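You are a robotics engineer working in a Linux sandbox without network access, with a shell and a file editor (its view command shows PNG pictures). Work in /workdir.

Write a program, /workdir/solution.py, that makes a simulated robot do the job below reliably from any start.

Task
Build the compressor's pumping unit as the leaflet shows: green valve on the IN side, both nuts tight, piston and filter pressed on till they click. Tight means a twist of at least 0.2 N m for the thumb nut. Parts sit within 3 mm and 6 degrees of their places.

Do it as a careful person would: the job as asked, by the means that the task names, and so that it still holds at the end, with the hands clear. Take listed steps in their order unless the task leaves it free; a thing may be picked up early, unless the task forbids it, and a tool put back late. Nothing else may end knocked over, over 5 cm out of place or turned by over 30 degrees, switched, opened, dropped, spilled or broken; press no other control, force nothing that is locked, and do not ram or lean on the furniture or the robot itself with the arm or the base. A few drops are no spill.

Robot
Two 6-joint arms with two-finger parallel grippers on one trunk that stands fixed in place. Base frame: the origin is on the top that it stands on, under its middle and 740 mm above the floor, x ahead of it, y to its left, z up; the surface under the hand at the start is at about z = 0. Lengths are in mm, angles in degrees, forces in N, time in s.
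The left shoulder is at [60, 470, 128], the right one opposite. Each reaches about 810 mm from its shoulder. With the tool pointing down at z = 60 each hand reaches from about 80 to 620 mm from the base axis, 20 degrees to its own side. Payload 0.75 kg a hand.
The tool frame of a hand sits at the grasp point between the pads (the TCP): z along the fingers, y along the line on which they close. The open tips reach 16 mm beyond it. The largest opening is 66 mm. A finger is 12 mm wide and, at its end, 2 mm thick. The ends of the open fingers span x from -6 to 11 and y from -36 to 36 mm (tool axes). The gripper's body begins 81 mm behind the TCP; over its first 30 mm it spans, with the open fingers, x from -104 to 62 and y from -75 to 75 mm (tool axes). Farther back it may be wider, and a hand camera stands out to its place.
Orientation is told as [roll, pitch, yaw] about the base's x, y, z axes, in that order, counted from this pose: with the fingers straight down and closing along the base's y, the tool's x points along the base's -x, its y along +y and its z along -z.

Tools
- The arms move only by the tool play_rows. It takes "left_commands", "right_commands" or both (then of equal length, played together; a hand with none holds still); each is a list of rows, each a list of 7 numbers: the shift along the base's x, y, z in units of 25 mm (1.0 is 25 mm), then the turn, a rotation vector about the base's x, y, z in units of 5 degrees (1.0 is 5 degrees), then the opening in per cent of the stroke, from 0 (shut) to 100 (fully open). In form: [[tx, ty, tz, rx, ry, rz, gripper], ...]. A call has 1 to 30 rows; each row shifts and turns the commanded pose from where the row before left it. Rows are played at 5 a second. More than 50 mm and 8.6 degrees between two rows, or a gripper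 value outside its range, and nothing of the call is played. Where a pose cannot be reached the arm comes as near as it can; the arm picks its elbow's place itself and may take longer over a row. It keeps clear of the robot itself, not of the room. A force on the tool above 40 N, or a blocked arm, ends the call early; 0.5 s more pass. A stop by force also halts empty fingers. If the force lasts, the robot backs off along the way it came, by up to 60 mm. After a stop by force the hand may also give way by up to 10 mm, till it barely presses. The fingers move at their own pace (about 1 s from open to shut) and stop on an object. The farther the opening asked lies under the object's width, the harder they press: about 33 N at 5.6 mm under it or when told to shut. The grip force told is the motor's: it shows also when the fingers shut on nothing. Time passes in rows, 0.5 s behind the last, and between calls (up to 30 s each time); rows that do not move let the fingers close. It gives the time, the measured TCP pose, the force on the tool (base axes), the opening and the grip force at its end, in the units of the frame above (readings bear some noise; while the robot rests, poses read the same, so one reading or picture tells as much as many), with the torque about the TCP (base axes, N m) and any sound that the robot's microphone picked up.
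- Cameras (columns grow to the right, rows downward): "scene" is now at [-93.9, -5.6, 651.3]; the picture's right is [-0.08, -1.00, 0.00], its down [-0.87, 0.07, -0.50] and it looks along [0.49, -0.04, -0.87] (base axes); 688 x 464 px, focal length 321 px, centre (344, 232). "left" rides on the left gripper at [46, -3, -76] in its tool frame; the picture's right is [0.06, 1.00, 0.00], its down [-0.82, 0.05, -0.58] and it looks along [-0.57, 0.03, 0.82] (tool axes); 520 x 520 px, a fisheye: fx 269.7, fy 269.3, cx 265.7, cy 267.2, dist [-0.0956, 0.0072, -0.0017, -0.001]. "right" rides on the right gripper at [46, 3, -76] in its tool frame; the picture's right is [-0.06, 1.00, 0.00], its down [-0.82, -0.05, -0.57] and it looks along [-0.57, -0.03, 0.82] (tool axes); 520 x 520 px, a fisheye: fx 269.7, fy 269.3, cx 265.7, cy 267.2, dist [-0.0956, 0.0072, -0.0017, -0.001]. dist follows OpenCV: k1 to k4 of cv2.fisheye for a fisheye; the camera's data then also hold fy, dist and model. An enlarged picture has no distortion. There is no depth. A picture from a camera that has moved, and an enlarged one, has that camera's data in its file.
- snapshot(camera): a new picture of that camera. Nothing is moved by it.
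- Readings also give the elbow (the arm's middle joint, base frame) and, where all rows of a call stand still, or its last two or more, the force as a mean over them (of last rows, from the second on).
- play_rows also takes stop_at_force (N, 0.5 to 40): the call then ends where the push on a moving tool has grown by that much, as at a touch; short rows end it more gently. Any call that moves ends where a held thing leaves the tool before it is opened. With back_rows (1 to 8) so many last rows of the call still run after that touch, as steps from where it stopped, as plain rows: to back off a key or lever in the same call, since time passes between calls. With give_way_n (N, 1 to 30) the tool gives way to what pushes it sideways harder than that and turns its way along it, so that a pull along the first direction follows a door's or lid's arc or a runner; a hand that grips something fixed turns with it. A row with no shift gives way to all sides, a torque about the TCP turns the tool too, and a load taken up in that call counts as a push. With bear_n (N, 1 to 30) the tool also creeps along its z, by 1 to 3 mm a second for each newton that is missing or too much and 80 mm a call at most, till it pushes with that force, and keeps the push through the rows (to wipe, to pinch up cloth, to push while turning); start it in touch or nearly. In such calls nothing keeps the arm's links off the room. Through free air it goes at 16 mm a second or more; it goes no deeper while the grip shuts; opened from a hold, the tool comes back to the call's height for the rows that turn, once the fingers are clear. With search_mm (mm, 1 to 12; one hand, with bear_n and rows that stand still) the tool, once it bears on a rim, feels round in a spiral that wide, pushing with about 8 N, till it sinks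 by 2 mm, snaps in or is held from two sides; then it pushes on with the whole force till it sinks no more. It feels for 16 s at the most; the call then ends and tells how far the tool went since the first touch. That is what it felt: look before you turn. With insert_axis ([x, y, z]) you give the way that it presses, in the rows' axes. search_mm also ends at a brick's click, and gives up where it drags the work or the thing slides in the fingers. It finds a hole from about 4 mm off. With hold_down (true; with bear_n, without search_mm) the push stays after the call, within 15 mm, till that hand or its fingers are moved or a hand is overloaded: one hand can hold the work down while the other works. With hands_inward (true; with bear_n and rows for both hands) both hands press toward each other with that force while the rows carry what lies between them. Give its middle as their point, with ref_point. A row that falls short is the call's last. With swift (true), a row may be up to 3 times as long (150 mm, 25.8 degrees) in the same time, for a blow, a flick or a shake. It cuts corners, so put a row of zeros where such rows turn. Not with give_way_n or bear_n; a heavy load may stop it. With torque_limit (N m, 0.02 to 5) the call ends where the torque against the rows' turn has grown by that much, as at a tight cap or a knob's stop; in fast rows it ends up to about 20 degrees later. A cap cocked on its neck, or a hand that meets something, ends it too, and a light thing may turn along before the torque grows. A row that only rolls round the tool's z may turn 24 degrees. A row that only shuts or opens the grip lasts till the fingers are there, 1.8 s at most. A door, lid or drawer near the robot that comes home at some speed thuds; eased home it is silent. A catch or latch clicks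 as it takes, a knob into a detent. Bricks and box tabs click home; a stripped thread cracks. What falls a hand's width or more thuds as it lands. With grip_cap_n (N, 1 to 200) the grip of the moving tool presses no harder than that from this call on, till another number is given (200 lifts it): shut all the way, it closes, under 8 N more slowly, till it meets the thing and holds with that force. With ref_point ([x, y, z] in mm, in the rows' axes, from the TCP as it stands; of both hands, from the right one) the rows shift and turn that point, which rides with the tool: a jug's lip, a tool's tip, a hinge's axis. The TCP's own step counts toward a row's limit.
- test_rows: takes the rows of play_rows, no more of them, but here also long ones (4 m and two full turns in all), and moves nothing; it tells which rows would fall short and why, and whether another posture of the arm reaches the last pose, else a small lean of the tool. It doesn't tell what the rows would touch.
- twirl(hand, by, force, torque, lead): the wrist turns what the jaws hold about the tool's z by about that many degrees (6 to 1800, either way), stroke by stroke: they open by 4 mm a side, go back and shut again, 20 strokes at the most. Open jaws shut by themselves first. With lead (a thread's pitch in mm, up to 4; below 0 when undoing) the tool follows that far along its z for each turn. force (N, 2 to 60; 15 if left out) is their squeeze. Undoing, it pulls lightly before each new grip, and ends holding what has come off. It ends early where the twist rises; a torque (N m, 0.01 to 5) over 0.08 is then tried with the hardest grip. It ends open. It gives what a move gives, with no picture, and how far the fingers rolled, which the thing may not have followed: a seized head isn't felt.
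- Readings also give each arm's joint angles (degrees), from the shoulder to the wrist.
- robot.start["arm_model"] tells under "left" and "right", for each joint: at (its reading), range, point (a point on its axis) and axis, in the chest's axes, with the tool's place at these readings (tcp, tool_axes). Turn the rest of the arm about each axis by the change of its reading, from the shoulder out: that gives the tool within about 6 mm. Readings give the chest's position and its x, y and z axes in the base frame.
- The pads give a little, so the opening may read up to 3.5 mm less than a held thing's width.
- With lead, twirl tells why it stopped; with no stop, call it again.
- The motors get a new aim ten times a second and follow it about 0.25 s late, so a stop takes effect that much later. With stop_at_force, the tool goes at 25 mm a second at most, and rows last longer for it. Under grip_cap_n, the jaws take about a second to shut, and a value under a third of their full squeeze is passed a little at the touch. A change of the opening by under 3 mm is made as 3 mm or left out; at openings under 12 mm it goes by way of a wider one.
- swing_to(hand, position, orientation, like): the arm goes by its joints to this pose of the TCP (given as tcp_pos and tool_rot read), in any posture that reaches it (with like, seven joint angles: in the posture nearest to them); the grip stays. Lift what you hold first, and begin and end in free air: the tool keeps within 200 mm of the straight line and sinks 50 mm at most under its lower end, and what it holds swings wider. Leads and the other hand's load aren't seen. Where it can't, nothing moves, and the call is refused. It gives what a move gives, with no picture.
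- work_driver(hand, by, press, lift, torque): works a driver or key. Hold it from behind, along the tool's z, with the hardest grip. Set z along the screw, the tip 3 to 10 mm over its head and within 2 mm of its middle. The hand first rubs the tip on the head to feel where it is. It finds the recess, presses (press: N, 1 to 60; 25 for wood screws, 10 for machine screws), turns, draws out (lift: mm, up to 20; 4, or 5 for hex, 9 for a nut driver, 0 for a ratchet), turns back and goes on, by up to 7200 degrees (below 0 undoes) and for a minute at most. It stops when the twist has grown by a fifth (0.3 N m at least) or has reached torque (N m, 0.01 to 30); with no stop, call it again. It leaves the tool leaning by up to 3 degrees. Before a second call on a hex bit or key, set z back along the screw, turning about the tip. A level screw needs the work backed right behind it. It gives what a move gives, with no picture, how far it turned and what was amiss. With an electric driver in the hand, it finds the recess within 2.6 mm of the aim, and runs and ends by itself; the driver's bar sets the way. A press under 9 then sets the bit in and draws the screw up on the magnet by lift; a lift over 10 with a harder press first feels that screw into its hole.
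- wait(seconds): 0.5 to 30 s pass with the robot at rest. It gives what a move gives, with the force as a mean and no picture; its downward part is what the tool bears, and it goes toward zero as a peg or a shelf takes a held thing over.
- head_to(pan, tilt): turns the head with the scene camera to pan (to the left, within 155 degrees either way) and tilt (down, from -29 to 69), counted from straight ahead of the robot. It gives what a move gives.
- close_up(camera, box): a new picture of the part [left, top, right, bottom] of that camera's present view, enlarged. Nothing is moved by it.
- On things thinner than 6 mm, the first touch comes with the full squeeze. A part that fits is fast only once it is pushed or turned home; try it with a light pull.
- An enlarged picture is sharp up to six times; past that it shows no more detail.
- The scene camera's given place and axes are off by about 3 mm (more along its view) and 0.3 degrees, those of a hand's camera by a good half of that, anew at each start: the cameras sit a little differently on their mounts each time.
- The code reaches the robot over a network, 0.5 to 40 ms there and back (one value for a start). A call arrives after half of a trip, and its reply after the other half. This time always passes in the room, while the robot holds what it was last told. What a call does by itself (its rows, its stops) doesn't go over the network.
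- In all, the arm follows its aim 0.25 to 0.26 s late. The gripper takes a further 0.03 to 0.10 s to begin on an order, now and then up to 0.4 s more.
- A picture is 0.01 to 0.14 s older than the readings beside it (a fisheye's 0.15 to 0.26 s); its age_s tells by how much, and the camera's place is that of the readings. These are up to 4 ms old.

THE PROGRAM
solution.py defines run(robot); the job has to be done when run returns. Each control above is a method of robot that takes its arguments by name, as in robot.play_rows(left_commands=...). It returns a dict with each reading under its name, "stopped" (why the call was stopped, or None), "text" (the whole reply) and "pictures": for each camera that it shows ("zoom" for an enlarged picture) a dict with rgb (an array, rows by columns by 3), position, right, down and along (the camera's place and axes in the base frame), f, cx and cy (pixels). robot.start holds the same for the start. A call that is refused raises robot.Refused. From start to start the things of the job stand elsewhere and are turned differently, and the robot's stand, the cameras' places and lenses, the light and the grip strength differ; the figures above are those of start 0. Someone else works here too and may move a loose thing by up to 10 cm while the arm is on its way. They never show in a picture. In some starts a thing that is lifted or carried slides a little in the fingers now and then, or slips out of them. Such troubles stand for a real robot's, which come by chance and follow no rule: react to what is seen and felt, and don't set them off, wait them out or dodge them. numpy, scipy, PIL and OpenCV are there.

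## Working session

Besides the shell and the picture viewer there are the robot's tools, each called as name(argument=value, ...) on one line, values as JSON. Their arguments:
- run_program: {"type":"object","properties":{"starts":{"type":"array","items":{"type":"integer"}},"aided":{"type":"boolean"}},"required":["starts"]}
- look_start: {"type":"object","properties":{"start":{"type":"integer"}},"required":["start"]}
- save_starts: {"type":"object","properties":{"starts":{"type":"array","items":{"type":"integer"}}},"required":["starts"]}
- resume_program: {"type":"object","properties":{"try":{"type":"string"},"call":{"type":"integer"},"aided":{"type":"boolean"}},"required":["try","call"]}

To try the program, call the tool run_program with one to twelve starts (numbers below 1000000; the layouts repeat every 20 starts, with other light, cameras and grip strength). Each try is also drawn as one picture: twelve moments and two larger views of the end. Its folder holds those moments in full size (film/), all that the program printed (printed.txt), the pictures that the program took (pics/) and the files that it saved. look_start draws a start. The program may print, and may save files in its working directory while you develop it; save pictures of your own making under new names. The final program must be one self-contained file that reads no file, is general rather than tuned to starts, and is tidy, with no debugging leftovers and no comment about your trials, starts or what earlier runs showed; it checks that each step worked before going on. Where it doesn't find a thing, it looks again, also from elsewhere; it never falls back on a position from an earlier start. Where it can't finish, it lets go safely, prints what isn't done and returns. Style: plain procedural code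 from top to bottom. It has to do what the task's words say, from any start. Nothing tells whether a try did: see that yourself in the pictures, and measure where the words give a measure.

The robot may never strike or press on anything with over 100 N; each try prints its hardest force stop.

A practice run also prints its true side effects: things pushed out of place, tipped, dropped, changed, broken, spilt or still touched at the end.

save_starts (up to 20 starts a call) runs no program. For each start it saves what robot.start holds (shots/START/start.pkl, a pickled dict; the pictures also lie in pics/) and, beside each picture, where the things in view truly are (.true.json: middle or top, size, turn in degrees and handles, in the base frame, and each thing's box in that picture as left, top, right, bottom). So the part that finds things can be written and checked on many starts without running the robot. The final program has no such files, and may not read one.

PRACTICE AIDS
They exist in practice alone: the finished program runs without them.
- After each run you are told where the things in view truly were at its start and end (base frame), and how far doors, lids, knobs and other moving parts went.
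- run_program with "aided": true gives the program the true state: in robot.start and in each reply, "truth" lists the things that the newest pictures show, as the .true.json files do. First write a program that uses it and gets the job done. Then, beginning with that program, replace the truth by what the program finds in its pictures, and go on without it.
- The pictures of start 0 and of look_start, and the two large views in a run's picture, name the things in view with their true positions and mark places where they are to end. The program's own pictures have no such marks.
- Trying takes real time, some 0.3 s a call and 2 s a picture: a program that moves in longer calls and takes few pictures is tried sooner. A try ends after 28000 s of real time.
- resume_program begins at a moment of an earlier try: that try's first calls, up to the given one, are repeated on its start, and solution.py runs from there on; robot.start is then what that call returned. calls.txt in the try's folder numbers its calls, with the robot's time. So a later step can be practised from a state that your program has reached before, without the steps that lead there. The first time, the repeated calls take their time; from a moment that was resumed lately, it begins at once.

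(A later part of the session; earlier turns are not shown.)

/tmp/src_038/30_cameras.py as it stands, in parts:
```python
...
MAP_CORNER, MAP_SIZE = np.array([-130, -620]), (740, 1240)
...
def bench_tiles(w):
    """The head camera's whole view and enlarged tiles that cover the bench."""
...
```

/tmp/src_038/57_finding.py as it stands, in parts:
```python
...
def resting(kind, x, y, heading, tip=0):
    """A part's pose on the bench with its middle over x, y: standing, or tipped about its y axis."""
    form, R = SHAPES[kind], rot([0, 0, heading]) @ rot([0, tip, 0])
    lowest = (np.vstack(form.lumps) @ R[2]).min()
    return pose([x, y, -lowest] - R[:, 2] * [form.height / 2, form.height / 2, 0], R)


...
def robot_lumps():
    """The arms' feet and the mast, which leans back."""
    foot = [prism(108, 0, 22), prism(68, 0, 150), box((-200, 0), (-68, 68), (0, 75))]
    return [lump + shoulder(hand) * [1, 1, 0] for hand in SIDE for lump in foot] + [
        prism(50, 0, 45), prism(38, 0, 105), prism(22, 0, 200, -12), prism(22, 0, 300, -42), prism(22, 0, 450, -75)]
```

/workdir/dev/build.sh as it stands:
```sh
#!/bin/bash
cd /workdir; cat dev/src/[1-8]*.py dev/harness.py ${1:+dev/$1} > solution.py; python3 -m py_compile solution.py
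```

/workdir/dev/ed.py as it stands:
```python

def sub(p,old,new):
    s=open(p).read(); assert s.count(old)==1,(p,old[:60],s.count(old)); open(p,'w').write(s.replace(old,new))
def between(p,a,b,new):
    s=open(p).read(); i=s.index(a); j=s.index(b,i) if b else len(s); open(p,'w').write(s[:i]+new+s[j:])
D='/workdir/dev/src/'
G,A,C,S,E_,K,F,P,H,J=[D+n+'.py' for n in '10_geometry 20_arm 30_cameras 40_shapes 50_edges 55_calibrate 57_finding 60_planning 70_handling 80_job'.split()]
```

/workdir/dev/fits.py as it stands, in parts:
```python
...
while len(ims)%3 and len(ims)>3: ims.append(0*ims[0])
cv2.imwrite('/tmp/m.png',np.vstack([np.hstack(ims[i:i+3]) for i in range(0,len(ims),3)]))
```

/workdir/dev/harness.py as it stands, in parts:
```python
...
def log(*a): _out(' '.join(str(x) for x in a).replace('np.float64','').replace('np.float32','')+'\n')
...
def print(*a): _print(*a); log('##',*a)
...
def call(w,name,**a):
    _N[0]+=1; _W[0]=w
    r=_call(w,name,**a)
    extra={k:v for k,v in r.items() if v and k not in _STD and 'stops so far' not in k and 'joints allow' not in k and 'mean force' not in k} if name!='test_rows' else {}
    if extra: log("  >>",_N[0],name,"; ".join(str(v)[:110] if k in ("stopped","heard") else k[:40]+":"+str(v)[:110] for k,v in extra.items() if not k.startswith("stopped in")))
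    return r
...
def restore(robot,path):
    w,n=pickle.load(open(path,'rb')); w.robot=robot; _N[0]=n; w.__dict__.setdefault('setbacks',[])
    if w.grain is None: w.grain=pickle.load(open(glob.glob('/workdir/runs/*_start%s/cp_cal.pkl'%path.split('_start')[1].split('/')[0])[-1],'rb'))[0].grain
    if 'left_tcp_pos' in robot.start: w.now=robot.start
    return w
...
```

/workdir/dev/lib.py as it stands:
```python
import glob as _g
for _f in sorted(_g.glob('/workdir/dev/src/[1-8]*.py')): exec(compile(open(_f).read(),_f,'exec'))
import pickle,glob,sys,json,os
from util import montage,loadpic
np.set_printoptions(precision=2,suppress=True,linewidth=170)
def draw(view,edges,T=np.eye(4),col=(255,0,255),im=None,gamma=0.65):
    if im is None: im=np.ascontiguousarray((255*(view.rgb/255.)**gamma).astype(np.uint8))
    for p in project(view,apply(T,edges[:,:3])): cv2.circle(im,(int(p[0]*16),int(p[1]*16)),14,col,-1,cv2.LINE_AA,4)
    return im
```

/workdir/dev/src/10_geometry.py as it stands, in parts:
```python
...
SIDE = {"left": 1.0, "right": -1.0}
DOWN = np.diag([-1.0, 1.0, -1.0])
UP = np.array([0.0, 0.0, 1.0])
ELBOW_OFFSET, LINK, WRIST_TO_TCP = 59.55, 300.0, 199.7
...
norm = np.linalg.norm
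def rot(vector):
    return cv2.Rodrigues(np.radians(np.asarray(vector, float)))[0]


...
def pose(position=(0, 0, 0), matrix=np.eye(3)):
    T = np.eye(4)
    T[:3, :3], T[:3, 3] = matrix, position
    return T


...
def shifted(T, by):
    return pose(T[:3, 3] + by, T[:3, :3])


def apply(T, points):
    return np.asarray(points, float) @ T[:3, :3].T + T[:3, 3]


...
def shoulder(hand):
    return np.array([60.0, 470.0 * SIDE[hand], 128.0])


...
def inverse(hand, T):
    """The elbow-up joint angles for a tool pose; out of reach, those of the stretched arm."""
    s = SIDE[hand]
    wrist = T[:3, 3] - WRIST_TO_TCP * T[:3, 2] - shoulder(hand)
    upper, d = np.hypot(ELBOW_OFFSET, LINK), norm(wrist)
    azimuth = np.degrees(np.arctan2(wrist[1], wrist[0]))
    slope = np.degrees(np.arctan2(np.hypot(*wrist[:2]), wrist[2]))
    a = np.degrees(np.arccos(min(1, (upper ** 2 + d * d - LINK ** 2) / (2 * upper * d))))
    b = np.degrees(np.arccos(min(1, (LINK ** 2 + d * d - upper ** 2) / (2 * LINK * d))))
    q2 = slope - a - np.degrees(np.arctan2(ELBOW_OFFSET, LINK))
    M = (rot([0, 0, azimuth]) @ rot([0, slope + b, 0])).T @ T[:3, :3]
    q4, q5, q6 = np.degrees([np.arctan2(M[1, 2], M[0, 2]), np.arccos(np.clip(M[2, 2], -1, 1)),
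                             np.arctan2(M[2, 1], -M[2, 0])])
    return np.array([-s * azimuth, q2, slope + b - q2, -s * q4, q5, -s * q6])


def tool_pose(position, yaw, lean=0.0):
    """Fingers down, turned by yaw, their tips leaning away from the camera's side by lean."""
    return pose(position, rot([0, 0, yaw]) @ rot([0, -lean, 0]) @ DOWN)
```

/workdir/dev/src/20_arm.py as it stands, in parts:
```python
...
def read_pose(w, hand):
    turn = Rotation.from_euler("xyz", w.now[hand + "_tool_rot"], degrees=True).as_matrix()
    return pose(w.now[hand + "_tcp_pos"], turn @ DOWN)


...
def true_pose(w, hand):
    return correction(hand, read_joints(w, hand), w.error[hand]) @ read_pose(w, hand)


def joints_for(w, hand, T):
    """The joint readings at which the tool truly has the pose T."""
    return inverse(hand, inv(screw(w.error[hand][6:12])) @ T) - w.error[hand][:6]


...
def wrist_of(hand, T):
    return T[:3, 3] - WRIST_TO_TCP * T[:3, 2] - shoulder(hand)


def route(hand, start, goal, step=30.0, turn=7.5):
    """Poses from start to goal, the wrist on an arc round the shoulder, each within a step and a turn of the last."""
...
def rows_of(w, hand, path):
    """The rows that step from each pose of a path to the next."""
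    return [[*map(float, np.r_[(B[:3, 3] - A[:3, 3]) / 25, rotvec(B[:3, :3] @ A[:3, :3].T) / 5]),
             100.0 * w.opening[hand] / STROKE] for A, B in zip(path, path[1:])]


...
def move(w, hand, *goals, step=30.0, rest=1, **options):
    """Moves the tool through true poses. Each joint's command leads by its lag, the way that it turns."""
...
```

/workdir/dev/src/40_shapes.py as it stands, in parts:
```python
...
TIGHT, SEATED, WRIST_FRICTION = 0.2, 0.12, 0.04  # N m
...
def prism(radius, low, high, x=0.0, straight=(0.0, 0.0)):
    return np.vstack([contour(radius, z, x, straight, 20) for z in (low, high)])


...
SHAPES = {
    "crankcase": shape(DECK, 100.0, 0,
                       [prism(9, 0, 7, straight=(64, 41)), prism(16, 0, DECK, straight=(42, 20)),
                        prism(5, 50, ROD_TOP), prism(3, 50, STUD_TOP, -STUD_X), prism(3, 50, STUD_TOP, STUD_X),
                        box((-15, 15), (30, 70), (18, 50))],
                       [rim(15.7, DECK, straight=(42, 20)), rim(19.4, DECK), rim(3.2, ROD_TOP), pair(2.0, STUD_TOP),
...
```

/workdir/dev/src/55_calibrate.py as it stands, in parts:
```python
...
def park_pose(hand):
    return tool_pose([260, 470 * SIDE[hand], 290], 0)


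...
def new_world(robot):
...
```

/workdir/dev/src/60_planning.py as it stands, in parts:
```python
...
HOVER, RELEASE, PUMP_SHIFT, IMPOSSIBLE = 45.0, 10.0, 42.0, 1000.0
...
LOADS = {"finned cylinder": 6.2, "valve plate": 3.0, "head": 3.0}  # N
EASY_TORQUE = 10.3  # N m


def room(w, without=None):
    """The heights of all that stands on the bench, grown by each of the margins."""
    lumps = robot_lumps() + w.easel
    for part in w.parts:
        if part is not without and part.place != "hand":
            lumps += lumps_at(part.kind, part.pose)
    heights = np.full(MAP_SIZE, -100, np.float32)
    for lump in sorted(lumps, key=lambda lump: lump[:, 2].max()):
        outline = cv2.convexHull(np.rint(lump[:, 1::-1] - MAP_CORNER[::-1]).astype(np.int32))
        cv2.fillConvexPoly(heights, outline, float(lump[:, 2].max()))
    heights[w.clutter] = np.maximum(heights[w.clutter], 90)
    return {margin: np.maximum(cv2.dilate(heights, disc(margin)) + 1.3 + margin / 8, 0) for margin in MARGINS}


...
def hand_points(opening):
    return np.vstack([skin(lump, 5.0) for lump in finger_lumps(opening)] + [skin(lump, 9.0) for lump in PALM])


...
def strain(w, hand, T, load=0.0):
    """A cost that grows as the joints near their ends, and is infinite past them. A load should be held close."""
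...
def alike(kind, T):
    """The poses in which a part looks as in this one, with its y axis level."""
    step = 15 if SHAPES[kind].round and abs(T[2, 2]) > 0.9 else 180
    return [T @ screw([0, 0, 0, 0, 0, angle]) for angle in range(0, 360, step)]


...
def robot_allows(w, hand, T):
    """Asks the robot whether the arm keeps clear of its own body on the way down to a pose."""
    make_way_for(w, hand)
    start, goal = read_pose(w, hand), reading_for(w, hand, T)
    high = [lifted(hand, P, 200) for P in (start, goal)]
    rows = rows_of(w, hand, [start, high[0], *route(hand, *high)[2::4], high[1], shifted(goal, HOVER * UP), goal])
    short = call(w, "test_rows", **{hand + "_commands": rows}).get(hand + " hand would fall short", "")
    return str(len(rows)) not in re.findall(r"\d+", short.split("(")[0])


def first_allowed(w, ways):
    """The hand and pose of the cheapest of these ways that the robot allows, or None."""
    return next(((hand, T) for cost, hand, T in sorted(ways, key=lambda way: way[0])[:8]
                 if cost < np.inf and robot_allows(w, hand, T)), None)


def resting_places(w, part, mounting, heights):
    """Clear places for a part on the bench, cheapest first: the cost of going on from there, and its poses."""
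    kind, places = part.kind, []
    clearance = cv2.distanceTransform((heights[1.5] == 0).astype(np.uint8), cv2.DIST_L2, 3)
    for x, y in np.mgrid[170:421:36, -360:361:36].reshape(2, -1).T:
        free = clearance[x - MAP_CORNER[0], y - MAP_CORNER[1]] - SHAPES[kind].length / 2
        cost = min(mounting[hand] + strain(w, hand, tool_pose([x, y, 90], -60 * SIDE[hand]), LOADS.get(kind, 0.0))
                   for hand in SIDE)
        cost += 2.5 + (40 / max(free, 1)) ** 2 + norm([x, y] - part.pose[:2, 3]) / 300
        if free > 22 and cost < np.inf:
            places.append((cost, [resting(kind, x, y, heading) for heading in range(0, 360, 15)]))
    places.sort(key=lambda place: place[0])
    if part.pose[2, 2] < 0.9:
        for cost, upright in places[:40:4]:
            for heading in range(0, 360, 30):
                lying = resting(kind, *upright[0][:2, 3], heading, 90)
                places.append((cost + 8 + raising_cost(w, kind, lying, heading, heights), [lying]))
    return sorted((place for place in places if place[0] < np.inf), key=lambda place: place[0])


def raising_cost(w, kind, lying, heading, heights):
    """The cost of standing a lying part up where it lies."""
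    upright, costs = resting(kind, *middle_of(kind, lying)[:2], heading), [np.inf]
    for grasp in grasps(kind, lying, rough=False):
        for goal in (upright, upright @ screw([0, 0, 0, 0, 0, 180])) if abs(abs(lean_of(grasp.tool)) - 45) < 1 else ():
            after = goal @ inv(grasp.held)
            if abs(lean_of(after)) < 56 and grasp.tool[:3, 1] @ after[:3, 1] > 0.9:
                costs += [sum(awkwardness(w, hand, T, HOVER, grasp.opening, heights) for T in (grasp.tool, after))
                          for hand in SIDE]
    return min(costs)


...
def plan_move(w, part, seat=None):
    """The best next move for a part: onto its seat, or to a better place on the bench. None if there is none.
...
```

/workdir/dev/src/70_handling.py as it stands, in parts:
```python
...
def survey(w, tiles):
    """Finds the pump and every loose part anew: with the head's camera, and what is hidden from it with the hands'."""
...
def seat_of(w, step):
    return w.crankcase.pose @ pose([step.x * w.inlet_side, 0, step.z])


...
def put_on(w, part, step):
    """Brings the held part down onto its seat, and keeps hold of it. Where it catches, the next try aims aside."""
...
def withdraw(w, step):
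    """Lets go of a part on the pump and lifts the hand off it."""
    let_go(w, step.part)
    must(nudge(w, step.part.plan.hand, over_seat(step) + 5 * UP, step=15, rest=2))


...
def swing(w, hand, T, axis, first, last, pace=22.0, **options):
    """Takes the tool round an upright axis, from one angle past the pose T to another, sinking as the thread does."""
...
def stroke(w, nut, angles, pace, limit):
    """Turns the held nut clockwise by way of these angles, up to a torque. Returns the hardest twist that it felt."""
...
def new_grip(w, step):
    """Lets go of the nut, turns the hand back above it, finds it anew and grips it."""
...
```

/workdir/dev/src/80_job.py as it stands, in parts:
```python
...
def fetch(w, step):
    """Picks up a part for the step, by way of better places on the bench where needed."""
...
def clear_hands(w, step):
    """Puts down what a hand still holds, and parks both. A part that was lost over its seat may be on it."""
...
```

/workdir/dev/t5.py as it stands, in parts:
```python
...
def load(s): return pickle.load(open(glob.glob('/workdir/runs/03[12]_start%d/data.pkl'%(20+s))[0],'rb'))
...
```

```bash
cd /workdir; cat > dev/expF.py <<'EOF'
def run(robot):
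    global stroke
    w=restore(robot,'/workdir/runs/052_start72/cp_9.pkl'); step=w.steps[10]
    part=fetch(w,step); put_on(w,part,step); nut=part; h=nut.plan.hand
    def tr(): 
        x=[x for x in w.now.get('truth',[]) if 'nut' in x['name'] and norm(np.array(x['centre'])-nut.pose[:3,3])<20]
        return '%d'%x[0]['yaw'] if x else '?'
    def slow(angles,pace):
        start=true_pose(w,h); o=[]; t=w.now['clock']
        for a,b in zip(angles,angles[1:]):
            swing(w,h,start,nut.pose[:3,3],-a,-b,pace,rest=0); o.append('%s:%.2f'%(tr(),w.now[h+'_ft_torque'][2]))
        log('slow',pace,*o,'%.0fs'%(w.now['clock']-t),nut.pose[:2,3]); return w.now[h+'_ft_torque'][2]
    for k in range(7):
        log('run',stroke(w,nut,[0,nut.plan.sweep if k<6 else 200],22.0,SEATED),tr()); new_grip(w,step)
    for k in range(3):
        if slow(range(0,97,6),3)>0.14: new_grip(w,step); break
        new_grip(w,step)
    for k in range(2): slow(range(0,31,6),3); new_grip(w,step)
    for k in range(3): slow(range(0,31,6),0.4); new_grip(w,step)
    for k in range(2): slow([0,10,13,16,19,22,25,28],0.12); new_grip(w,step)
    withdraw(w,step)
EOF
dev/build.sh expF.py
```

```text
(no output)
```

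resume_program(try="052_start72", call=555, aided=true)

```text
start 72: the program crashed; ended at 829 s after 8 calls; force stops 0; side effects: none; picture: runs/054_start72/film.png
truly, at the start (base frame, mm): cylinder liner middle [340.0, 179.0, 25.0], turned 129.0 degrees; finned cylinder middle [34.0, 152.0, 23.0], turned 146.0 degrees; valve plate middle [306.0, 14.0, 5.0], turned -53.0 degrees; inlet valve middle [72.0, -225.0, 10.0], turned 147.0 degrees; outlet valve middle [236.0, -330.0, 10.0], turned 52.0 degrees; cylinder head middle [193.0, -175.0, 18.0], turned 81.0 degrees; black spacer middle [312.0, -329.0, 4.0], turned -62.0 degrees; black spacer middle [127.0, -271.0, 4.0], turned 87.0 degrees; piston middle [177.0, 224.0, 14.0], turned 130.0 degrees; thumb nut middle [72.0, -37.0, 7.0], turned -20.0 degrees; thumb nut middle [42.0, -104.0, 7.0], turned 43.0 degrees; intake filter middle [315.0, -168.0, 15.0], turned 7.0 degrees; pump crankcase middle [180.0, -20.0, 81.0], turned -90.0 degrees; leaflet middle [510.0, -76.0, 133.0], turned -93.0 degrees
truly, at the end (base frame, mm): finned cylinder middle [190.0, -1.0, 89.0], turned -91.0 degrees; valve plate middle [191.0, -1.0, 117.0], turned -92.0 degrees; cylinder head middle [190.0, -2.0, 140.0], turned 90.0 degrees; black spacer middle [191.0, -37.0, 150.0], turned 55.0 degrees; thumb nut middle [10.0, -99.0, 7.0], turned -17.0 degrees; thumb nut middle [191.0, 32.0, 160.0], turned 102.0 degrees; intake filter middle [315.0, -168.0, 15.0], turned 7.0 degrees; pump crankcase middle [201.0, -2.0, 81.0], turned -91.0 degrees; regulator bonnet middle [255.0, 620.0, 32.0], turned -90.0 degrees; pressure gauge middle [140.0, 623.0, 43.0], turned -90.0 degrees; wooden stand middle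 [140.0, 675.0, 11.0], turned -90.0 degrees; valve plunger middle [230.0, 750.0, 25.0], turned -90.0 degrees; leaflet middle [510.0, -76.0, 133.0], turned -93.0 degrees
Traceback (most recent call last):
  File "solution.py", line 1858, in run
    part=fetch(w,step); put_on(w,part,step); nut=part; h=nut.plan.hand
  File "solution.py", line 1712, in fetch
    pick_up(w, part, plan)
    ~~~~~~~^^^^^^^^^^^^^^^
  File "solution.py", line 1523, in pick_up
    grasp = take(w, part, plan)
  File "solution.py", line 1514, in take
    motion = locate(w, hand, part)
  File "solution.py", line 1425, in locate
    raise Setback("the %s is not where it was" % part.kind)
<run_path>.Setback: the nut is not where it was
```

```bash
cd /workdir; python3 - <<'EOF'
s=open('/workdir/dev/expF.py').read()
s=s.replace("    part=fetch(w,step); put_on","    try: part=fetch(w,step)\n    except Setback:\n        clear_hands(w,step); survey(w,bench_tiles(w)); part=fetch(w,step)\n    put_on")
open('/workdir/dev/expF.py','w').write(s)
EOF
dev/build.sh expF.py
```

```text
(no output)
```

resume_program(try="052_start72", call=555, aided=true)

```text
start 72: the program ran to its end; ended at 1309 s after 286 calls; force stops 0; side effects: none; picture: runs/055_start72/film.png
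truly, at the start (base frame, mm): cylinder liner middle [340.0, 179.0, 25.0], turned 129.0 degrees; finned cylinder middle [34.0, 152.0, 23.0], turned 146.0 degrees; valve plate middle [306.0, 14.0, 5.0], turned -53.0 degrees; inlet valve middle [72.0, -225.0, 10.0], turned 147.0 degrees; outlet valve middle [236.0, -330.0, 10.0], turned 52.0 degrees; cylinder head middle [193.0, -175.0, 18.0], turned 81.0 degrees; black spacer middle [312.0, -329.0, 4.0], turned -62.0 degrees; black spacer middle [127.0, -271.0, 4.0], turned 87.0 degrees; piston middle [177.0, 224.0, 14.0], turned 130.0 degrees; thumb nut middle [72.0, -37.0, 7.0], turned -20.0 degrees; thumb nut middle [42.0, -104.0, 7.0], turned 43.0 degrees; intake filter middle [315.0, -168.0, 15.0], turned 7.0 degrees; pump crankcase middle [180.0, -20.0, 81.0], turned -90.0 degrees; leaflet middle [510.0, -76.0, 133.0], turned -93.0 degrees
truly, at the end (base frame, mm): finned cylinder middle [191.0, -8.0, 89.0], turned -93.0 degrees; valve plate middle [191.0, -8.0, 117.0], turned -94.0 degrees; cylinder head middle [191.0, -9.0, 140.0], turned 87.0 degrees; black spacer middle [190.0, -44.0, 150.0], turned 52.0 degrees; thumb nut middle [189.0, -43.0, 160.0], turned 174.0 degrees; thumb nut middle [193.0, 25.0, 160.0], turned 100.0 degrees; intake filter middle [315.0, -168.0, 15.0], turned 7.0 degrees; pump crankcase middle [201.0, -10.0, 81.0], turned -93.0 degrees; regulator bonnet middle [255.0, 620.0, 32.0], turned -90.0 degrees; pressure gauge middle [140.0, 623.0, 43.0], turned -90.0 degrees; leaflet middle [510.0, -76.0, 133.0], turned -93.0 degrees; wooden stand middle [140.0, 675.0, 11.0], turned -90.0 degrees; valve plunger middle [230.0, 750.0, 25.0], turned -90.0 degrees
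```

```bash
cd /workdir; grep -E "^(run|slow)" runs/055*/log.txt | cut -c1-330
```

```text
run 0.0 -95
run 0.019999999999999997 -36
run 0.0 24
run 0.0 84
run 0.0 143
run 0.0 -157
run 0.0 2
slow 3 -3:0.03 -9:0.06 -15:0.03 -21:0.06 -27:0.06 -33:0.05 -39:0.05 -45:0.07 -51:0.10 -56:0.07 -63:0.03 -68:0.01 -74:0.06 -80:0.01 -86:0.08 -92:0.04 16s [188.5 -37.1]
slow 3 -97:0.04 -103:0.05 -109:0.04 -115:0.04 -121:0.05 -127:0.04 -133:0.03 -138:0.09 -145:0.10 -150:0.12 -154:0.11 -155:0.19 -158:0.19 -163:0.15 -164:0.17 -165:0.22 16s [188.3 -37.9]
slow 3 -168:0.23 -169:0.22 -169:0.20 -169:0.13 -169:0.19 5s [187.9 -39.9]
slow 3 -170:0.23 -170:0.21 -170:0.14 -170:0.10 -170:0.19 5s [188.  -39.7]
slow 0.4 -171:0.22 -172:0.22 -173:0.20 -173:0.16 -174:0.16 18s [188.  -39.8]
slow 0.4 -174:0.18 -175:0.15 -175:0.12 -176:0.20 -176:0.14 18s [187.8 -40.1]
slow 0.4 -177:0.17 -177:0.25 -178:0.20 -179:0.25 -179:0.19 18s [187.7 -40.2]
slow 0.12 -180:0.16 180:0.18 179:0.20 179:0.09 178:0.23 178:0.21 178:0.18 52s [187.6 -40.9]
slow 0.12 177:0.14 177:0.16 177:0.21 176:0.24 175:0.17 175:0.25 174:0.20 52s [188. -42.]
```

```bash
cd /workdir; cat > dev/drift.py <<'EOF'
from lib import *
for d in sorted(glob.glob('/workdir/runs/%s_start*'%sys.argv[1])):
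    o=[];p=None
    for t in ['cal','shifted']+[str(k) for k in range(12)]:
        f=d+'/cp_%s.pkl'%t
        if os.path.exists(f):
            w,n=pickle.load(open(f,'rb')); q=w.crankcase.pose[:2,3]
            if p is not None: o.append('%s:%.0f'%(t,norm(q-p)))
            else: p0=q
            p=q
    print(d[-7:],*o,'total %.0f'%norm(p-p0))
EOF
cd dev; python3 drift.py 052; python3 drift.py 045; grep -E "shift|clear" ../runs/052_start72/log.txt | tail -3 | cut -c1-150; sed -n 41,68p ../runs/052_start78/log.txt | cut -c1-170
```

```text
start61 0:1 1:0 2:0 3:0 4:0 5:1 6:1 7:0 8:1 9:0 10:8 11:3 total 6
start63 0:1 1:0 2:0 3:0 4:0 5:1 6:1 7:1 8:1 9:1 10:1 11:1 total 1
start64 shifted:32 total 32
start69 0:0 1:1 2:1 3:3 4:1 5:0 6:0 7:0 8:0 9:3 10:2 11:1 total 2
start70 0:0 1:2 2:1 3:1 4:1 5:0 6:0 7:0 8:0 9:1 10:1 11:2 total 1
start71 0:2 1:1 2:1 3:3 4:0 5:1 6:0 7:1 8:1 9:1 10:2 11:1 total 1
start72 shifted:27 0:1 1:1 2:0 3:3 4:1 5:1 6:0 7:0 8:1 9:1 10:3 11:1 total 26
start76 0:0 1:1 2:1 3:3 4:1 5:1 6:1 7:1 8:1 9:3 10:2 11:1 total 3
start78 0:0 1:1 2:21 3:3 4:0 5:0 6:1 7:0 8:0 9:3 10:3 total 28
start79 0:1 1:1 2:2 3:4 4:1 5:0 6:1 7:1 8:1 9:5 10:5 11:2 total 7
start44 shifted:33 0:1 1:1 2:2 3:3 4:1 5:1 6:1 7:1 8:0 9:0 10:1 11:1 total 34
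start49 0:0 1:1 2:25 3:2 4:0 5:0 6:0 7:0 8:0 9:1 10:1 11:1 total 27
start50 total 0
start51 0:1 1:1 total 2
start54 0:1 1:1 2:0 3:2 4:1 5:1 6:1 7:2 8:1 9:8 10:20 11:6 total 14
start57 0:1 1:0 2:0 3:2 4:0 5:0 6:0 7:1 8:1 9:2 10:5 11:1 total 3
start58 0:0 1:0 total 0
start60 0:1 1:1 2:2 3:2 4:1 5:0 6:1 7:4 8:1 9:1 10:7 11:2 total 9
start66 0:1 1:0 2:1 3:3 4:1 5:0 6:0 7:1 8:0 9:1 10:0 11:1 total 1
clear valve plate ('left', array([386., 324.,  -0.]), True, (-0.0))
shift [36.4 21.   0. ] right 14.999999999999998 call 56
== checkpoint shifted call 84 t 159.2
finned cylinder left leans -35/-35 cost 6.1/29.3 [206. 108.  -0.]  rough t 237.8 call 138
[11]  locate finned cylinder [ 0.   0.3 -0.5] 0.99
  settle [-0.8 -0.1 10.6] [-0.8  0.4  0.9]
  gripped 53.6 22.0 [-0.4  0.7  0.6]
[12]  fit finned cylinder [-0.1  0.9 -1. ] [0.8 0.3 0.5] [0.57, 0.53] 318
  sink 9>8.3 16>17.0 9>7.3 left -0.3 [1.7, -3.0, 3.5]
finned cylinder left leans -30/-30 cost 0.7/19.3 True   t 266.4 call 157
[13]  locate finned cylinder [ 1.2  0.2 -0.9] 0.99
  settle [-1.5 -0.   9.5] [-0.5  0.2 -0.7]
  gripped 52.1 20.1 [-0.8  0.5 -1. ]
  >> 170 play_rows stopped in row 2 (left hand): the force on the tool passed its limit at 40 N (the readings are from after the 
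## Trouble with the finned cylinder: stopped in row 2 (left hand): the force on the tool passed its limit at 40 N (th
  >> 171 play_rows stopped in row 4 (left hand): the force on the tool passed its limit at 40 N (the readings are from after the 
## Trouble with the finned cylinder: stopped in row 4 (left hand): the force on the tool passed its limit at 40 N (th
  >> 172 play_rows stopped in row 4 (left hand): the force on the tool passed its limit at 40 N (the readings are from after the 
## Trouble with the finned cylinder: stopped in row 4 (left hand): the force on the tool passed its limit at 40 N (th
  >> 174 play_rows left hand out of reach, approached as fa:row 21 (row 21: joint 5 at its end (1 is at the shoulder); short by 2.0 mm and 4.0 degrees)
[14]  fit finned cylinder [ 0.7 -1.5 -0.5] [-2.1 -0.8  0.5] [0.95] 332
  sink 9>9.1 16>16.2 8>5.3 3>0.1 3>0.0 3>0.1 left 0.7 [-0.1, -2.1, 19.5]
survey cra[ 227 -141] val[229 245] fin[207 110] nut[ 314 -302] nut[ 351 -168] fil[ 190 -407]L spa[ 391 -375] spa[ 260 -431] gre[254  -2] hea[ 237 -521] red[ 339 -259] mis
finned cylinder right leans 45/45 cost 8.4/15.2 [ 170. -288.   -0.]  rough t 333.1 call 198
[15]  locate finned cylinder [ 1.1 -0.3 -0.1] 0.92
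  settle [1.3 0.7 8.9] [-1.3 -1.4 -0.3] [ 0.3 -0.  -1.4]
  gripped 51.7 19.4 [ 1.2 -0.1 -1.5]
[16]  fit finned cylinder [ 0.2 -2.4  0.9] [-7.3 -1.3 -0.1] [0.8, 0.76] 241
  >> 214 play_rows right hand out of reach, approached as f:row 2 (row 2: the arm would meet the robot's body; short by 4.0 mm and 0.0 degrees)
  sink 9>8.6 16>4.0 left 18.2 [0.6, -0.9, -1.7]
finned cylinder right leans -0/-0 cost 0.0/0.0 True   t 376.7 call 218
```

```bash
cd /workdir/dev; cat > t78.py <<'EOF'
from lib import *
import time
w,n=pickle.load(open('/workdir/runs/052_start78/cp_10.pkl','rb')); print(n)
part=[p for p in w.parts if p.kind=='filter'][0]; print(part.pose)
N=[0]
def robot_allows(w,h,T):
    N[0]+=1; print(N[0],h,T[:3,2],'wrist r %.0f'%norm(wrist_of(h,T)[:2]),joints_for(w,h,T).round()); return False
t=time.time(); plan_move(w,part,seat_of(w,w.steps[11])); print(time.time()-t)
EOF
python3 t78.py 2>&1 | cut -c1-120
```

```text
740
[[  -0.     -0.74   -0.68  190.14]
 [   0.     -0.68    0.74 -406.53]
 [  -1.     -0.      0.     14.76]
 [   0.      0.      0.      1.  ]]
Traceback (most recent call last):
  File "/workdir/dev/src/20_arm.py", line 15, in call
    reply = getattr(w.robot, name)(**arguments)
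            ~~~~~~~^^^^^^^^^^^^^^^
AttributeError: 'NoneType' object has no attribute 'test_rows'

During handling of the above exception, another exception occurred:

Traceback (most recent call last):
  File "/workdir/dev/t78.py", line 8, in <module>
    t=time.time(); plan_move(w,part,seat_of(w,w.steps[11])); print(time.time()-t)
                   ~~~~~~~~~^^^^^^^^^^^^^^^^^^^^^^^^^^^^^^^
  File "/workdir/dev/src/60_planning.py", line 283, in plan_move
    if best is None or robot_allows(w, best.hand, best.tool):
                       ~~~~~~~~~~~~^^^^^^^^^^^^^^^^^^^^^^^^^
  File "/workdir/dev/src/60_planning.py", line 203, in robot_allows
    short = call(w, "test_rows", **{hand + "_commands": rows}).get(hand + " hand would fall short", "")
            ~~~~^^^^^^^^^^^^^^^^^^^^^^^^^^^^^^^^^^^^^^^^^^^^^^
  File "/workdir/dev/src/20_arm.py", line 16, in call
    except w.robot.Refused as refusal:
           ^^^^^^^^^^^^^^^
AttributeError: 'NoneType' object has no attribute 'Refused'
```

```bash
cd /workdir/dev; sed -i 's/^t=time.time()/import lib; lib.robot_allows=robot_allows; t=time.time()/' t78.py; python3 t78.py 2>&1 | cut -c1-120 | tail -42 | sed 's/  */ /g'
```

```text
 [ 0. 0. 0. 1. ]]
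1 right [ 0.15 -0.73 -0.66] wrist r 248 [ 69. 7. 142. -22. 77. -59.]
2 right [ 0.09 -0.7 -0.71] wrist r 247 [ 66. 5. 142. -20. 76. -63.]
3 right [ 0.22 -0.76 -0.61] wrist r 250 [ 73. 9. 142. -24. 78. -56.]
4 right [ 0.02 -0.66 -0.75] wrist r 246 [ 62. 3. 142. -18. 75. -67.]
5 right [ 0.29 -0.61 -0.74] wrist r 214 [ 73. -1. 149. -27. 70. 134.]
6 right [ 0.23 -0.57 -0.79] wrist r 210 [ 70. -3. 149. -24. 68. -50.]
7 right [ 0.17 -0.52 -0.84] wrist r 206 [ 66. -6. 149. -22. 66. -55.]
8 right [ 0.34 -0.64 -0.68] wrist r 212 [ 74. 2. 149. -31. 71. 137.]
9 right [ 0.19 -0.46 -0.87] wrist r 194 [ 66. -9. 151. -22. 63. -31.]
10 right [ 0.17 -0.6 -0.78] wrist r 220 [ 68. -3. 147. -22. 71. -77.]
11 right [ 0.09 -0.57 -0.81] wrist r 223 [ 63. -3. 146. -19. 70. -82.]
12 right [ 0.02 -0.61 -0.79] wrist r 237 [ 61. 1. 144. -17. 71. -44.]
13 right [ 0.27 -0.65 -0.71] wrist r 226 [ 74. 4. 147. -26. 71. -20.]
14 right [ 0.14 -0.77 -0.62] wrist r 256 [ 69. 10. 141. -23. 79. 145.]
15 right [ 0.28 -0.78 -0.56] wrist r 243 [ 73. 11. 143. -29. 79. 127.]
16 right [ 0.18 -0.81 -0.55] wrist r 262 [ 71. 14. 140. -24. 81. 147.]
17 right [ 0.2 -0.84 -0.51] wrist r 265 [ 72. 16. 139. -24. 82. 149.]
18 right [ 0.22 -0.86 -0.47] wrist r 268 [ 74. 18. 138. -25. 84. 150.]
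19 right [ 0.29 -0.71 -0.64] wrist r 234 [ 75. 7. 145. -27. 75. 162.]
20 right [-0.19 -0.18 -0.97] wrist r 194 [ 36. -14. 149. 0. 61. -96.]
21 right [-0.13 -0.24 -0.96] wrist r 193 [ 41. -14. 149. -4. 61. -89.]
22 right [-0.25 -0.11 -0.96] wrist r 196 [ 31. -13. 149. 4. 61. -103.]
23 right [-0.07 -0.3 -0.95] wrist r 193 [ 47. -13. 150. -8. 61. -81.]
24 right [ 0.27 -0.4 -0.88] wrist r 182 [ 73. -12. 153. -23. 62. -67.]
25 right [-0.31 -0.04 -0.95] wrist r 200 [ 26. -12. 148. 8. 62. -110.]
26 right [-0.01 -0.36 -0.93] wrist r 195 [ 52. -12. 150. -12. 62. -74.]
27 right [-0.37 -0.34 -0.87] wrist r 245 [ 37. -2. 141. -1. 72. -94.]
28 right [-0.31 -0.4 -0.86] wrist r 244 [ 42. -2. 141. -4. 72. -90.]
29 right [-0.36 0.02 -0.93] wrist r 204 [ 21. -10. 148. 12. 64. -116.]
30 right [ 0.05 -0.42 -0.91] wrist r 198 [ 57. -11. 150. -16. 63. -67.]
31 right [-0.25 -0.46 -0.85] wrist r 243 [ 46. -2. 141. -7. 72. -85.]
32 right [-0.43 -0.27 -0.86] wrist r 246 [ 33. -1. 140. 2. 73. -99.]
33 right [-0.18 -0.52 -0.84] wrist r 243 [ 50. -1. 141. -10. 73. -80.]
34 right [-0.48 -0.21 -0.85] wrist r 249 [ 29. -1. 140. 5. 74. -103.]
35 right [-0.41 0.09 -0.91] wrist r 210 [ 16. -8. 147. 15. 66. -122.]
36 right [-0.11 -0.57 -0.81] wrist r 244 [ 54. -0. 142. -12. 73. -76.]
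37 right [-0.53 -0.14 -0.84] wrist r 251 [ 25. 0. 139. 8. 75. -108.]
38 right [-0.46 0.15 -0.88] wrist r 216 [ 12. -6. 146. 18. 67. -127.]
39 right [-0.58 -0.07 -0.81] wrist r 254 [ 21. 2. 139. 11. 76. -112.]
40 right [-0.05 -0.62 -0.78] wrist r 245 [ 58. 1. 142. -15. 74. -71.]
18.70647406578064
```

```bash
cd /workdir; cat > dev/expF.py <<'EOF'
def run(robot):
    w=new_world(robot); rng=np.random.default_rng(0); out=[]
    for h in SIDE: move(w,h,park_pose(h),rest=3)
    h='right'; start=read_pose(w,h)
    while len(out)<900:
        r,az,z=rng.uniform(105,210),rng.uniform(-20,130),rng.choice([8,15,30,60,90])
        tilt=rng.normal(size=2)*28
        if norm(tilt)>62: continue
        T=pose(shoulder(h)*[1,1,0]+[r*np.cos(np.radians(az)),r*np.sin(np.radians(az)),z],rot([*tilt,0])@rot([0,0,rng.uniform(0,360)])@DOWN)
        if strain(w,h,T)==np.inf: continue
        op=float(rng.choice([36,48,62])); w.opening[h]=op
        rows=rows_of(w,h,[start,*route(h,start,shifted(T,150*UP))[3::4],shifted(T,150*UP),T])
        x=robot.test_rows(right_commands=rows).get('right hand would fall short','')
        out.append((T,op,len(rows),x))
    pickle.dump(out,open('data.pkl','wb'))
EOF
dev/build.sh expF.py
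```

```text
(no output)
```

run_program(starts=[18])

```text
start 18: the program ran to its end; ended at 17 s after 902 calls; force stops 0; side effects: none; picture: runs/056_start18/film.png
truly, at the start (base frame, mm): cylinder liner middle [84.0, 37.0, 25.0], turned -87.0 degrees; finned cylinder middle [93.0, 185.0, 23.0], turned 96.0 degrees; valve plate middle [231.0, 248.0, 5.0], turned 70.0 degrees; inlet valve middle [254.0, 0.0, 10.0], turned -16.0 degrees; outlet valve middle [339.0, -258.0, 10.0], turned 56.0 degrees; cylinder head middle [236.0, -521.0, 18.0], turned -145.0 degrees; black spacer middle [391.0, -375.0, 4.0], turned -179.0 degrees; black spacer middle [259.0, -430.0, 4.0], turned 147.0 degrees; piston middle [338.0, 2.0, 14.0], turned 85.0 degrees; thumb nut middle [313.0, -301.0, 7.0], turned 90.0 degrees; thumb nut middle [351.0, -167.0, 7.0], turned -18.0 degrees; intake filter middle [174.0, -390.0, 15.0], turned -48.0 degrees; regulator bonnet middle [305.0, 520.0, 32.0], turned -90.0 degrees; pressure gauge middle [190.0, 523.0, 43.0], turned -90.0 degrees; valve plunger middle [280.0, 650.0, 25.0], turned -90.0 degrees; wooden stand middle [190.0, 575.0, 11.0], turned -90.0 degrees
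truly, at the end (base frame, mm): cylinder liner middle [84.0, 37.0, 25.0], turned -87.0 degrees; finned cylinder middle [93.0, 185.0, 23.0], turned 96.0 degrees; valve plate middle [231.0, 248.0, 5.0], turned 70.0 degrees; inlet valve middle [254.0, 0.0, 10.0], turned -16.0 degrees; outlet valve middle [339.0, -258.0, 10.0], turned 56.0 degrees; cylinder head middle [236.0, -521.0, 18.0], turned -145.0 degrees; black spacer middle [391.0, -375.0, 4.0], turned -179.0 degrees; black spacer middle [259.0, -430.0, 4.0], turned 147.0 degrees; piston middle [338.0, 2.0, 14.0], turned 85.0 degrees; thumb nut middle [313.0, -301.0, 7.0], turned 90.0 degrees; thumb nut middle [351.0, -167.0, 7.0], turned -18.0 degrees; intake filter middle [174.0, -390.0, 15.0], turned -48.0 degrees; pressure gauge middle [190.0, 523.0, 43.0], turned -90.0 degrees; regulator bonnet middle [305.0, 520.0, 32.0], turned -90.0 degrees; blue coupler middle [190.0, 627.0, 34.0], turned -90.0 degrees; wooden stand middle [190.0, 575.0, 11.0], turned -90.0 degrees
```

```bash
cd /workdir/dev; cat > t56.py <<'EOF'
from lib import *
from collections import Counter
D=pickle.load(open('/workdir/runs/056_start18/data.pkl','rb'))
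print(Counter(re.sub(r'[\d.]+','N',x)[:120] for *_,x in D).most_common(6))
h='right'; S=shoulder(h); rows=[]
for T,op,n,x in D:
    bad=str(n) in re.findall(r"\d+", x.split("(")[0])
    P=apply(T,hand_points(op)); r=norm(P[:,:2]-S[:2],axis=1); z=P[:,2]
    q=inverse(h,T)
    rows.append([bad,norm(T[:2,3]-S[:2]),T[2,3],norm(wrist_of(h,T)[:2]),*[r[(z>=a)&(z<b)].min(initial=300) for a,b in ((-50,25),(25,50),(50,80),(80,120),(120,170),(170,400))],*q])
R=np.array(rows,float); y=R[:,0]>0; print(y.mean())
names='r z rw r25 r50 r80 r120 r170 r400 q1 q2 q3 q4 q5 q6'.split()
for k,nm in enumerate(names):
    v=R[:,k+1]; print(nm,'ok',np.percentile(v[~y],[0,2,10,50,100]).round(),'bad',np.percentile(v[y],[0,50,90,98,100]).round())
np.save('/tmp/R.npy',R)
import matplotlib; matplotlib.use('Agg'); import matplotlib.pyplot as plt
f,a=plt.subplots(1,3,figsize=(15,5))
for ax,(i,j) in zip(a,((1,2),(1,3),(7,1))):
    jit=np.random.rand(len(R))*6*(j==2); ax.scatter(R[:,i],R[:,j]+jit,c=np.where(y,'r','g'),s=8); ax.set_xlabel(names[i-1]); ax.set_ylabel(names[j-1])
plt.savefig('/tmp/m.png',dpi=80,bbox_inches='tight')
EOF
python3 t56.py
```

```text
[('', 458), ("row N (row N: the arm would meet the robot's body; short by N mm and N degrees; no clear posture reaches the last pose f", 391), ('row N (row N: joint N at its end (N is at the shoulder); short by N mm and N degrees; no clear posture reaches the last ', 10), ("row N (row N: the arm would meet the robot's body; short by N mm and N degrees; another posture of the arm reaches the l", 8), ('row N, N (row N: joint N at its end (N is at the shoulder); short by N mm and N degrees; another posture of the arm reac', 7), ("row N, N, N (row N: the arm would meet the robot's body; short by N mm and N degrees; no clear posture reaches the last ", 6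)]
0.48
r ok [107. 124. 147. 179. 210.] bad [105. 140. 179. 203. 209.]
z ok [ 8.  8.  8. 60. 90.] bad [ 8. 15. 90. 90. 90.]
rw ok [ 41.  99. 145. 231. 360.] bad [  5. 156. 221. 270. 293.]
r25 ok [117. 127. 144. 300. 300.] bad [ 41. 126. 300. 300. 300.]
r50 ok [114. 122. 136. 173. 300.] bad [ 17. 109. 180. 300. 300.]
r80 ok [ 78. 104. 123. 152. 221.] bad [  4.  88. 114. 132. 150.]
r120 ok [ 42.  68.  92. 136. 205.] bad [  1.  73. 107. 129. 149.]
r170 ok [ 20.  43.  72. 127. 241.] bad [  1.  74. 113. 138. 162.]
r400 ok [  3.  34.  69. 142. 300.] bad [  1.  93. 165. 228. 300.]
q1 ok [-55. -41. -22.  25.  75.] bad [-178.   24.   65.   72.   75.]
q2 ok [-69. -47. -32.  -7.  30.] bad [-85. -17.   4.  12.  17.]
q3 ok [118. 121. 128. 142. 166.] bad [133. 157. 167. 170. 170.]
q4 ok [-55. -43. -21.   6.  72.] bad [-74.  15.  42.  60.  74.]
q5 ok [ 24.  39.  49.  69. 105.] bad [17. 61. 78. 88. 93.]
q6 ok [-171. -163. -136.   16.  171.] bad [-170.   -6.  144.  164.  168.]Traceback (most recent call last):
  File "/workdir/dev/t56.py", line 16, in <module>
    import matplotlib; matplotlib.use('Agg'); import matplotlib.pyplot as plt
    ^^^^^^^^^^^^^^^^^
ModuleNotFoundError: No module named 'matplotlib'
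```

```bash
cd /workdir/dev; cat > t56.py <<'EOF'
from lib import *
from itertools import product
D=[d for d in pickle.load(open('/workdir/runs/056_start18/data.pkl','rb')) if d[3]=='' or 'body' in d[3]]
h='right'; S=shoulder(h); Y=[]; PR=[]; Q=[]
Hs=np.arange(20,200,10)
for T,op,n,x in D:
    Y.append(str(n) in re.findall(r"\d+", x.split("(")[0]))
    P=apply(T,hand_points(op)); r=norm(P[:,:2]-S[:2],axis=1); z=P[:,2]
    PR.append([r[z<H].min(initial=300) for H in Hs]); Q.append(inverse(h,T))
Y=np.array(Y); PR=np.array(PR); Q=np.array(Q); res=[]
for i,j in product(range(len(Hs)),repeat=2):
    if i<j:
        for R1 in range(110,150,4):
            for R2 in range(60,125,5):
                for q3 in (156,160,164,170):
                    b=(PR[:,i]<R1)|(PR[:,j]<R2)|(Q[:,2]>q3); res.append(((b!=Y).sum(),(b&~Y).sum(),(~b&Y).sum(),Hs[i],R1,Hs[j],R2,q3))
for r in sorted(res)[:5]: print(np.array(r))
_,_,_,H1,R1,H2,R2,q3=sorted(res)[0]
b=(PR[:,list(Hs).index(H1)]<R1)|(PR[:,list(Hs).index(H2)]<R2)|(Q[:,2]>q3)
for k in np.where(~b&Y)[0][:14]: print(PR[k][[0,3,6,9,13,17]].round(),Q[k].round(),D[k][0][2,3],D[k][1],re.findall('short by (\S+)',D[k][3]))
EOF
python3 t56.py
```

```text
[ 53  32  21  80 118 100  60 170]
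[ 53  32  21  80 118 100  65 170]
[ 53  33  20  80 118 110  60 170]
[ 53  33  20  80 118 110  65 170]
[ 54  34  20  80 118 110  70 170]
[300. 141. 121. 111.  12.   7.] [ 58. -42. 162.  28.  57. 141.] 60.0 62.0 ['35.0']
[140. 130. 118.  86.  86.  86.] [  9. -22. 155. -13.  50. 109.] 30.0 36.0 ['28.0']
[300. 124. 119. 113. 102.  85.] [ 30. -23. 148.  -3.  66.  81.] 60.0 36.0 ['33.0']
[300. 300. 119.  85.  46.  25.] [-47. -50. 161.  32.  78.  85.] 90.0 48.0 ['19.0']
[300. 170. 126. 126. 126. 126.] [  16.    2.  135.   14.   84. -129.] 60.0 48.0 ['17.0']
[131. 123. 121.  35.  34.  34.] [  26.  -21.  159.  -20.   49. -150.] 15.0 62.0 ['15.0']
[300. 163. 127. 127. 118. 109.] [  6. -12. 142. -14.  74. -77.] 60.0 36.0 ['23.0']
[300. 132. 125. 122. 118.  97.] [-10. -16. 144.  -2.  70.  70.] 60.0 36.0 ['27.0']
[140. 130. 120. 116.  90.  90.] [-27. -17. 151.  13.  55. -87.] 30.0 36.0 ['28.0']
[165. 132. 132. 132. 132. 132.] [ -31.    6.  136.   13.   77. -124.] 30.0 36.0 ['15.0']
[300. 126. 123. 123. 123. 121.] [ 58.  -4. 138. -11.  80. 131.] 60.0 36.0 ['23.0']
[300. 138. 121. 101.  62.  60.] [ 10. -40. 158.  -6.  50. -73.] 60.0 36.0 ['13.0']
[300. 133. 122. 107.  90.  90.] [-16. -31. 153.   9.  59.  15.] 60.0 36.0 ['5.0']
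[300. 146. 133. 113. 104. 104.] [   2.   -2.  146.   36.   78. -166.] 60.0 36.0 ['5.0']/workdir/dev/t56.py:20: SyntaxWarning: invalid escape sequence '\S'
  for k in np.where(~b&Y)[0][:14]: print(PR[k][[0,3,6,9,13,17]].round(),Q[k].round(),D[k][0][2,3],D[k][1],re.findall('short by (\S+)',D[k][3]))
```

```bash
cd /workdir/dev; cat > t56.py <<'EOF'
from lib import *
from itertools import product
D=[d for d in pickle.load(open('/workdir/runs/056_start18/data.pkl','rb')) if d[3]=='' or 'body' in d[3]]
h='right'; S=shoulder(h); Y=np.array([str(n) in re.findall(r"\d+", x.split("(")[0]) for T,op,n,x in D])
Hs=np.arange(-20,200,12)
for mode in ('own',66):
    PR=[]
    for T,op,n,x in D:
        P=apply(T,hand_points(op if mode=='own' else mode)); r=norm(P[:,:2]-S[:2],axis=1); z=P[:,2]
        PR.append([r[(z>=H)&(z<H+12)].min(initial=300) for H in Hs])
    PR=np.array(PR); R=np.sort(PR[~Y],axis=0)[1]; print(mode,dict(zip(Hs.tolist(),R.astype(int).tolist())))
    b=(PR<R).any(1); print('missed',(~b&Y).sum(),'false',(b&~Y).sum())
    for m in (4,8,12): b=(PR<R+m).any(1); print(m,'missed',(~b&Y).sum(),'false',(b&~Y).sum())
EOF
python3 t56.py
```

```text
own {-20: 125, -8: 118, 4: 118, 16: 118, 28: 116, 40: 114, 52: 107, 64: 99, 76: 75, 88: 68, 100: 49, 112: 42, 124: 41, 136: 31, 148: 34, 160: 20, 172: 25, 184: 25, 196: 24}
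missed 81 false 11
4 missed 62 false 23
8 missed 44 false 37
12 missed 22 false 59
66 {-20: 127, -8: 115, 4: 114, 16: 114, 28: 114, 40: 111, 52: 107, 64: 99, 76: 72, 88: 68, 100: 49, 112: 42, 124: 41, 136: 31, 148: 34, 160: 20, 172: 25, 184: 25, 196: 24}
missed 69 false 12
4 missed 44 false 27
8 missed 23 false 42
12 missed 12 false 62
```

```bash
cd /workdir; python3 - <<'EOF'
exec(open('/workdir/dev/ed.py').read())
sub(G,'''    a = np.degrees(np.arccos(min(1, (upper ** 2 + d * d - LINK ** 2) / (2 * upper * d))))
    b = np.degrees(np.arccos(min(1, (LINK ** 2 + d * d - upper ** 2) / (2 * LINK * d))))
''','''    a = np.degrees(np.arccos(np.clip((upper ** 2 + d * d - LINK ** 2) / (2 * upper * d), -1, 1)))
    b = np.degrees(np.arccos(np.clip((LINK ** 2 + d * d - upper ** 2) / (2 * LINK * d), -1, 1)))
''')
sub(P,'''    lumps = robot_lumps() + w.easel
''','''    lumps = robot_lumps() + w.easel + [lump + shoulder(hand) * [1, 1, 0] for hand in SIDE for lump in KEEP_OUT]
''')
sub(P,'''EASY_TORQUE = 10.3  # N m
''','''EASY_TORQUE = 10.3  # N m
KEEP_OUT = [prism(114, 0, 45), prism(102, 0, 68)]  # the robot holds a hand this far off an arm's foot
''')
between(P,'''    rows = rows_of(w, hand, [start, high[0]''','def first_allowed','''    descent = [shifted(goal, rise * UP) for rise in (HOVER + 5, HOVER / 2, 0)]
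    rows = rows_of(w, hand, [start, high[0], *route(hand, *high)[2::4], high[1], *descent])
    short = call(w, "test_rows", **{hand + "_commands": rows}).get(hand + " hand would fall short", "")
    return all(int(row) <= len(rows) - len(descent) for row in re.findall(r"\\d+", short.split("(")[0]))


''')
between(P,'def resting_places','def raising_cost','''def fetching_cost(w, kind, T, mounting):
    """Roughly what it costs to take an upright part from this pose on to the pump."""
    yaws = (-60, 0, 60) if SHAPES[kind].round else np.degrees(np.arctan2(T[1, 0], T[0, 0])) + np.array([0, 180])
    return min(mounting[hand] + strain(w, hand, tool_pose(T[:3, 3] + 60 * UP, yaw, lean), LOADS.get(kind, 0.0))
               + (lean / 25) ** 2 for hand in SIDE for yaw in yaws for lean in (0, -25, 25)[:1 if SHAPES[kind].round else 3])


def resting_places(w, part, mounting, heights):
    """Clear places for a part on the bench, cheapest first: the cost of going on from there, and its poses."""
    kind, form, places = part.kind, SHAPES[part.kind], []
    clearance = cv2.distanceTransform((heights[1.5] == 0).astype(np.uint8), cv2.DIST_L2, 3)
    for x, y in np.mgrid[134:421:36, -360:361:36].reshape(2, -1).T:
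        for heading in [0] if form.round else range(0, 180, 30):
            T = resting(kind, x, y, heading)
            spine = apply(T, np.outer([-0.5, 0, 0.5], [form.length - 0.8 * form.width, 0, 0]) * (not form.round))
            free = clearance[tuple(np.rint(spine[:, :2] - MAP_CORNER).astype(int).T)].min() - form.width / 2
            if free > 22:
                cost = 2.5 + (40 / free) ** 2 + norm([x, y] - part.pose[:2, 3]) / 300
                places.append((cost + fetching_cost(w, kind, T, mounting), alike(kind, T)))
    places.sort(key=lambda place: place[0])
    if part.pose[2, 2] < 0.9:
        for cost, upright in places[:40:4]:
            for heading in range(0, 360, 30):
                lying = resting(kind, *upright[0][:2, 3], heading, 90)
                places.append((cost + 8 + raising_cost(w, kind, lying, heading, heights), [lying]))
    return sorted((place for place in places if place[0] < np.inf), key=lambda place: place[0])


''')
EOF
cd dev; (python3 tblock.py 5 9 10 11 > /tmp/a.txt 2>&1 & python3 tblock.py 12 16 18 19  > /tmp/b.txt 2>&1; wait); cat /tmp/a.txt /tmp/b.txt; python3 t78.py | sed -n 6,12p
```

```text
5 [220 -20] [353  26] L25/25 t10.9/9.9/9.7 c4.1 1s
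9 [220 -70] [290 317] L-30/-30 t7.1/10.7/10.6 c4.0 2s
10 [ 220 -120] [319  16] R-30/-30 t11.0/6.4/6.1 c6.3 2s
11 [320  30] [464  52] L-45/-45~ t11.1/8.3/8.2 c11.9 > [206 216] L-10/-10 t6.3/10.4/10.4 c0.7 4s
12 [170 -20] [ 34 152] L-45/-45~ t7.8/7.8/7.6 c10.9 > [170 216] L25/25 t4.1/9.5/9.3 c2.9 3s
16 [170 -20] [251 224] L25/25 t6.2/9.5/9.3 c2.7 1s
18 [ 220 -120] [ 93 185] L30/30~ t4.3/10.6/10.6 c13.4 > [134  36] R-20/-20 t10.7/8.9/8.8 c2.6 2s
19 [170 -20] [-16 222] L45/45~ t3.3/4.0/3.6 c12.7 > [134 252] L25/25 t3.6/9.5/9.3 c2.6 2s
1 right [ 0.02 -0.66 -0.75] wrist r 246 [ 62.   3. 142. -18.  75. -67.]
2 right [ 0.15 -0.73 -0.66] wrist r 248 [ 69.   7. 142. -23.  77. 120.]
3 right [ 0.09 -0.7  -0.71] wrist r 242 [ 63.   5. 143. -22.  75. -64.]
4 right [ 0.22 -0.76 -0.61] wrist r 249 [ 72.   9. 142. -25.  79. 124.]
5 right [ 0.02 -0.61 -0.79] wrist r 237 [ 61.   1. 144. -18.  71. -44.]
6 right [ 0.14 -0.77 -0.62] wrist r 256 [ 69.  10. 141. -23.  79. 145.]
7 right [ 0.18 -0.81 -0.55] wrist r 262 [ 71.  14. 140. -24.  81. 148.]
```

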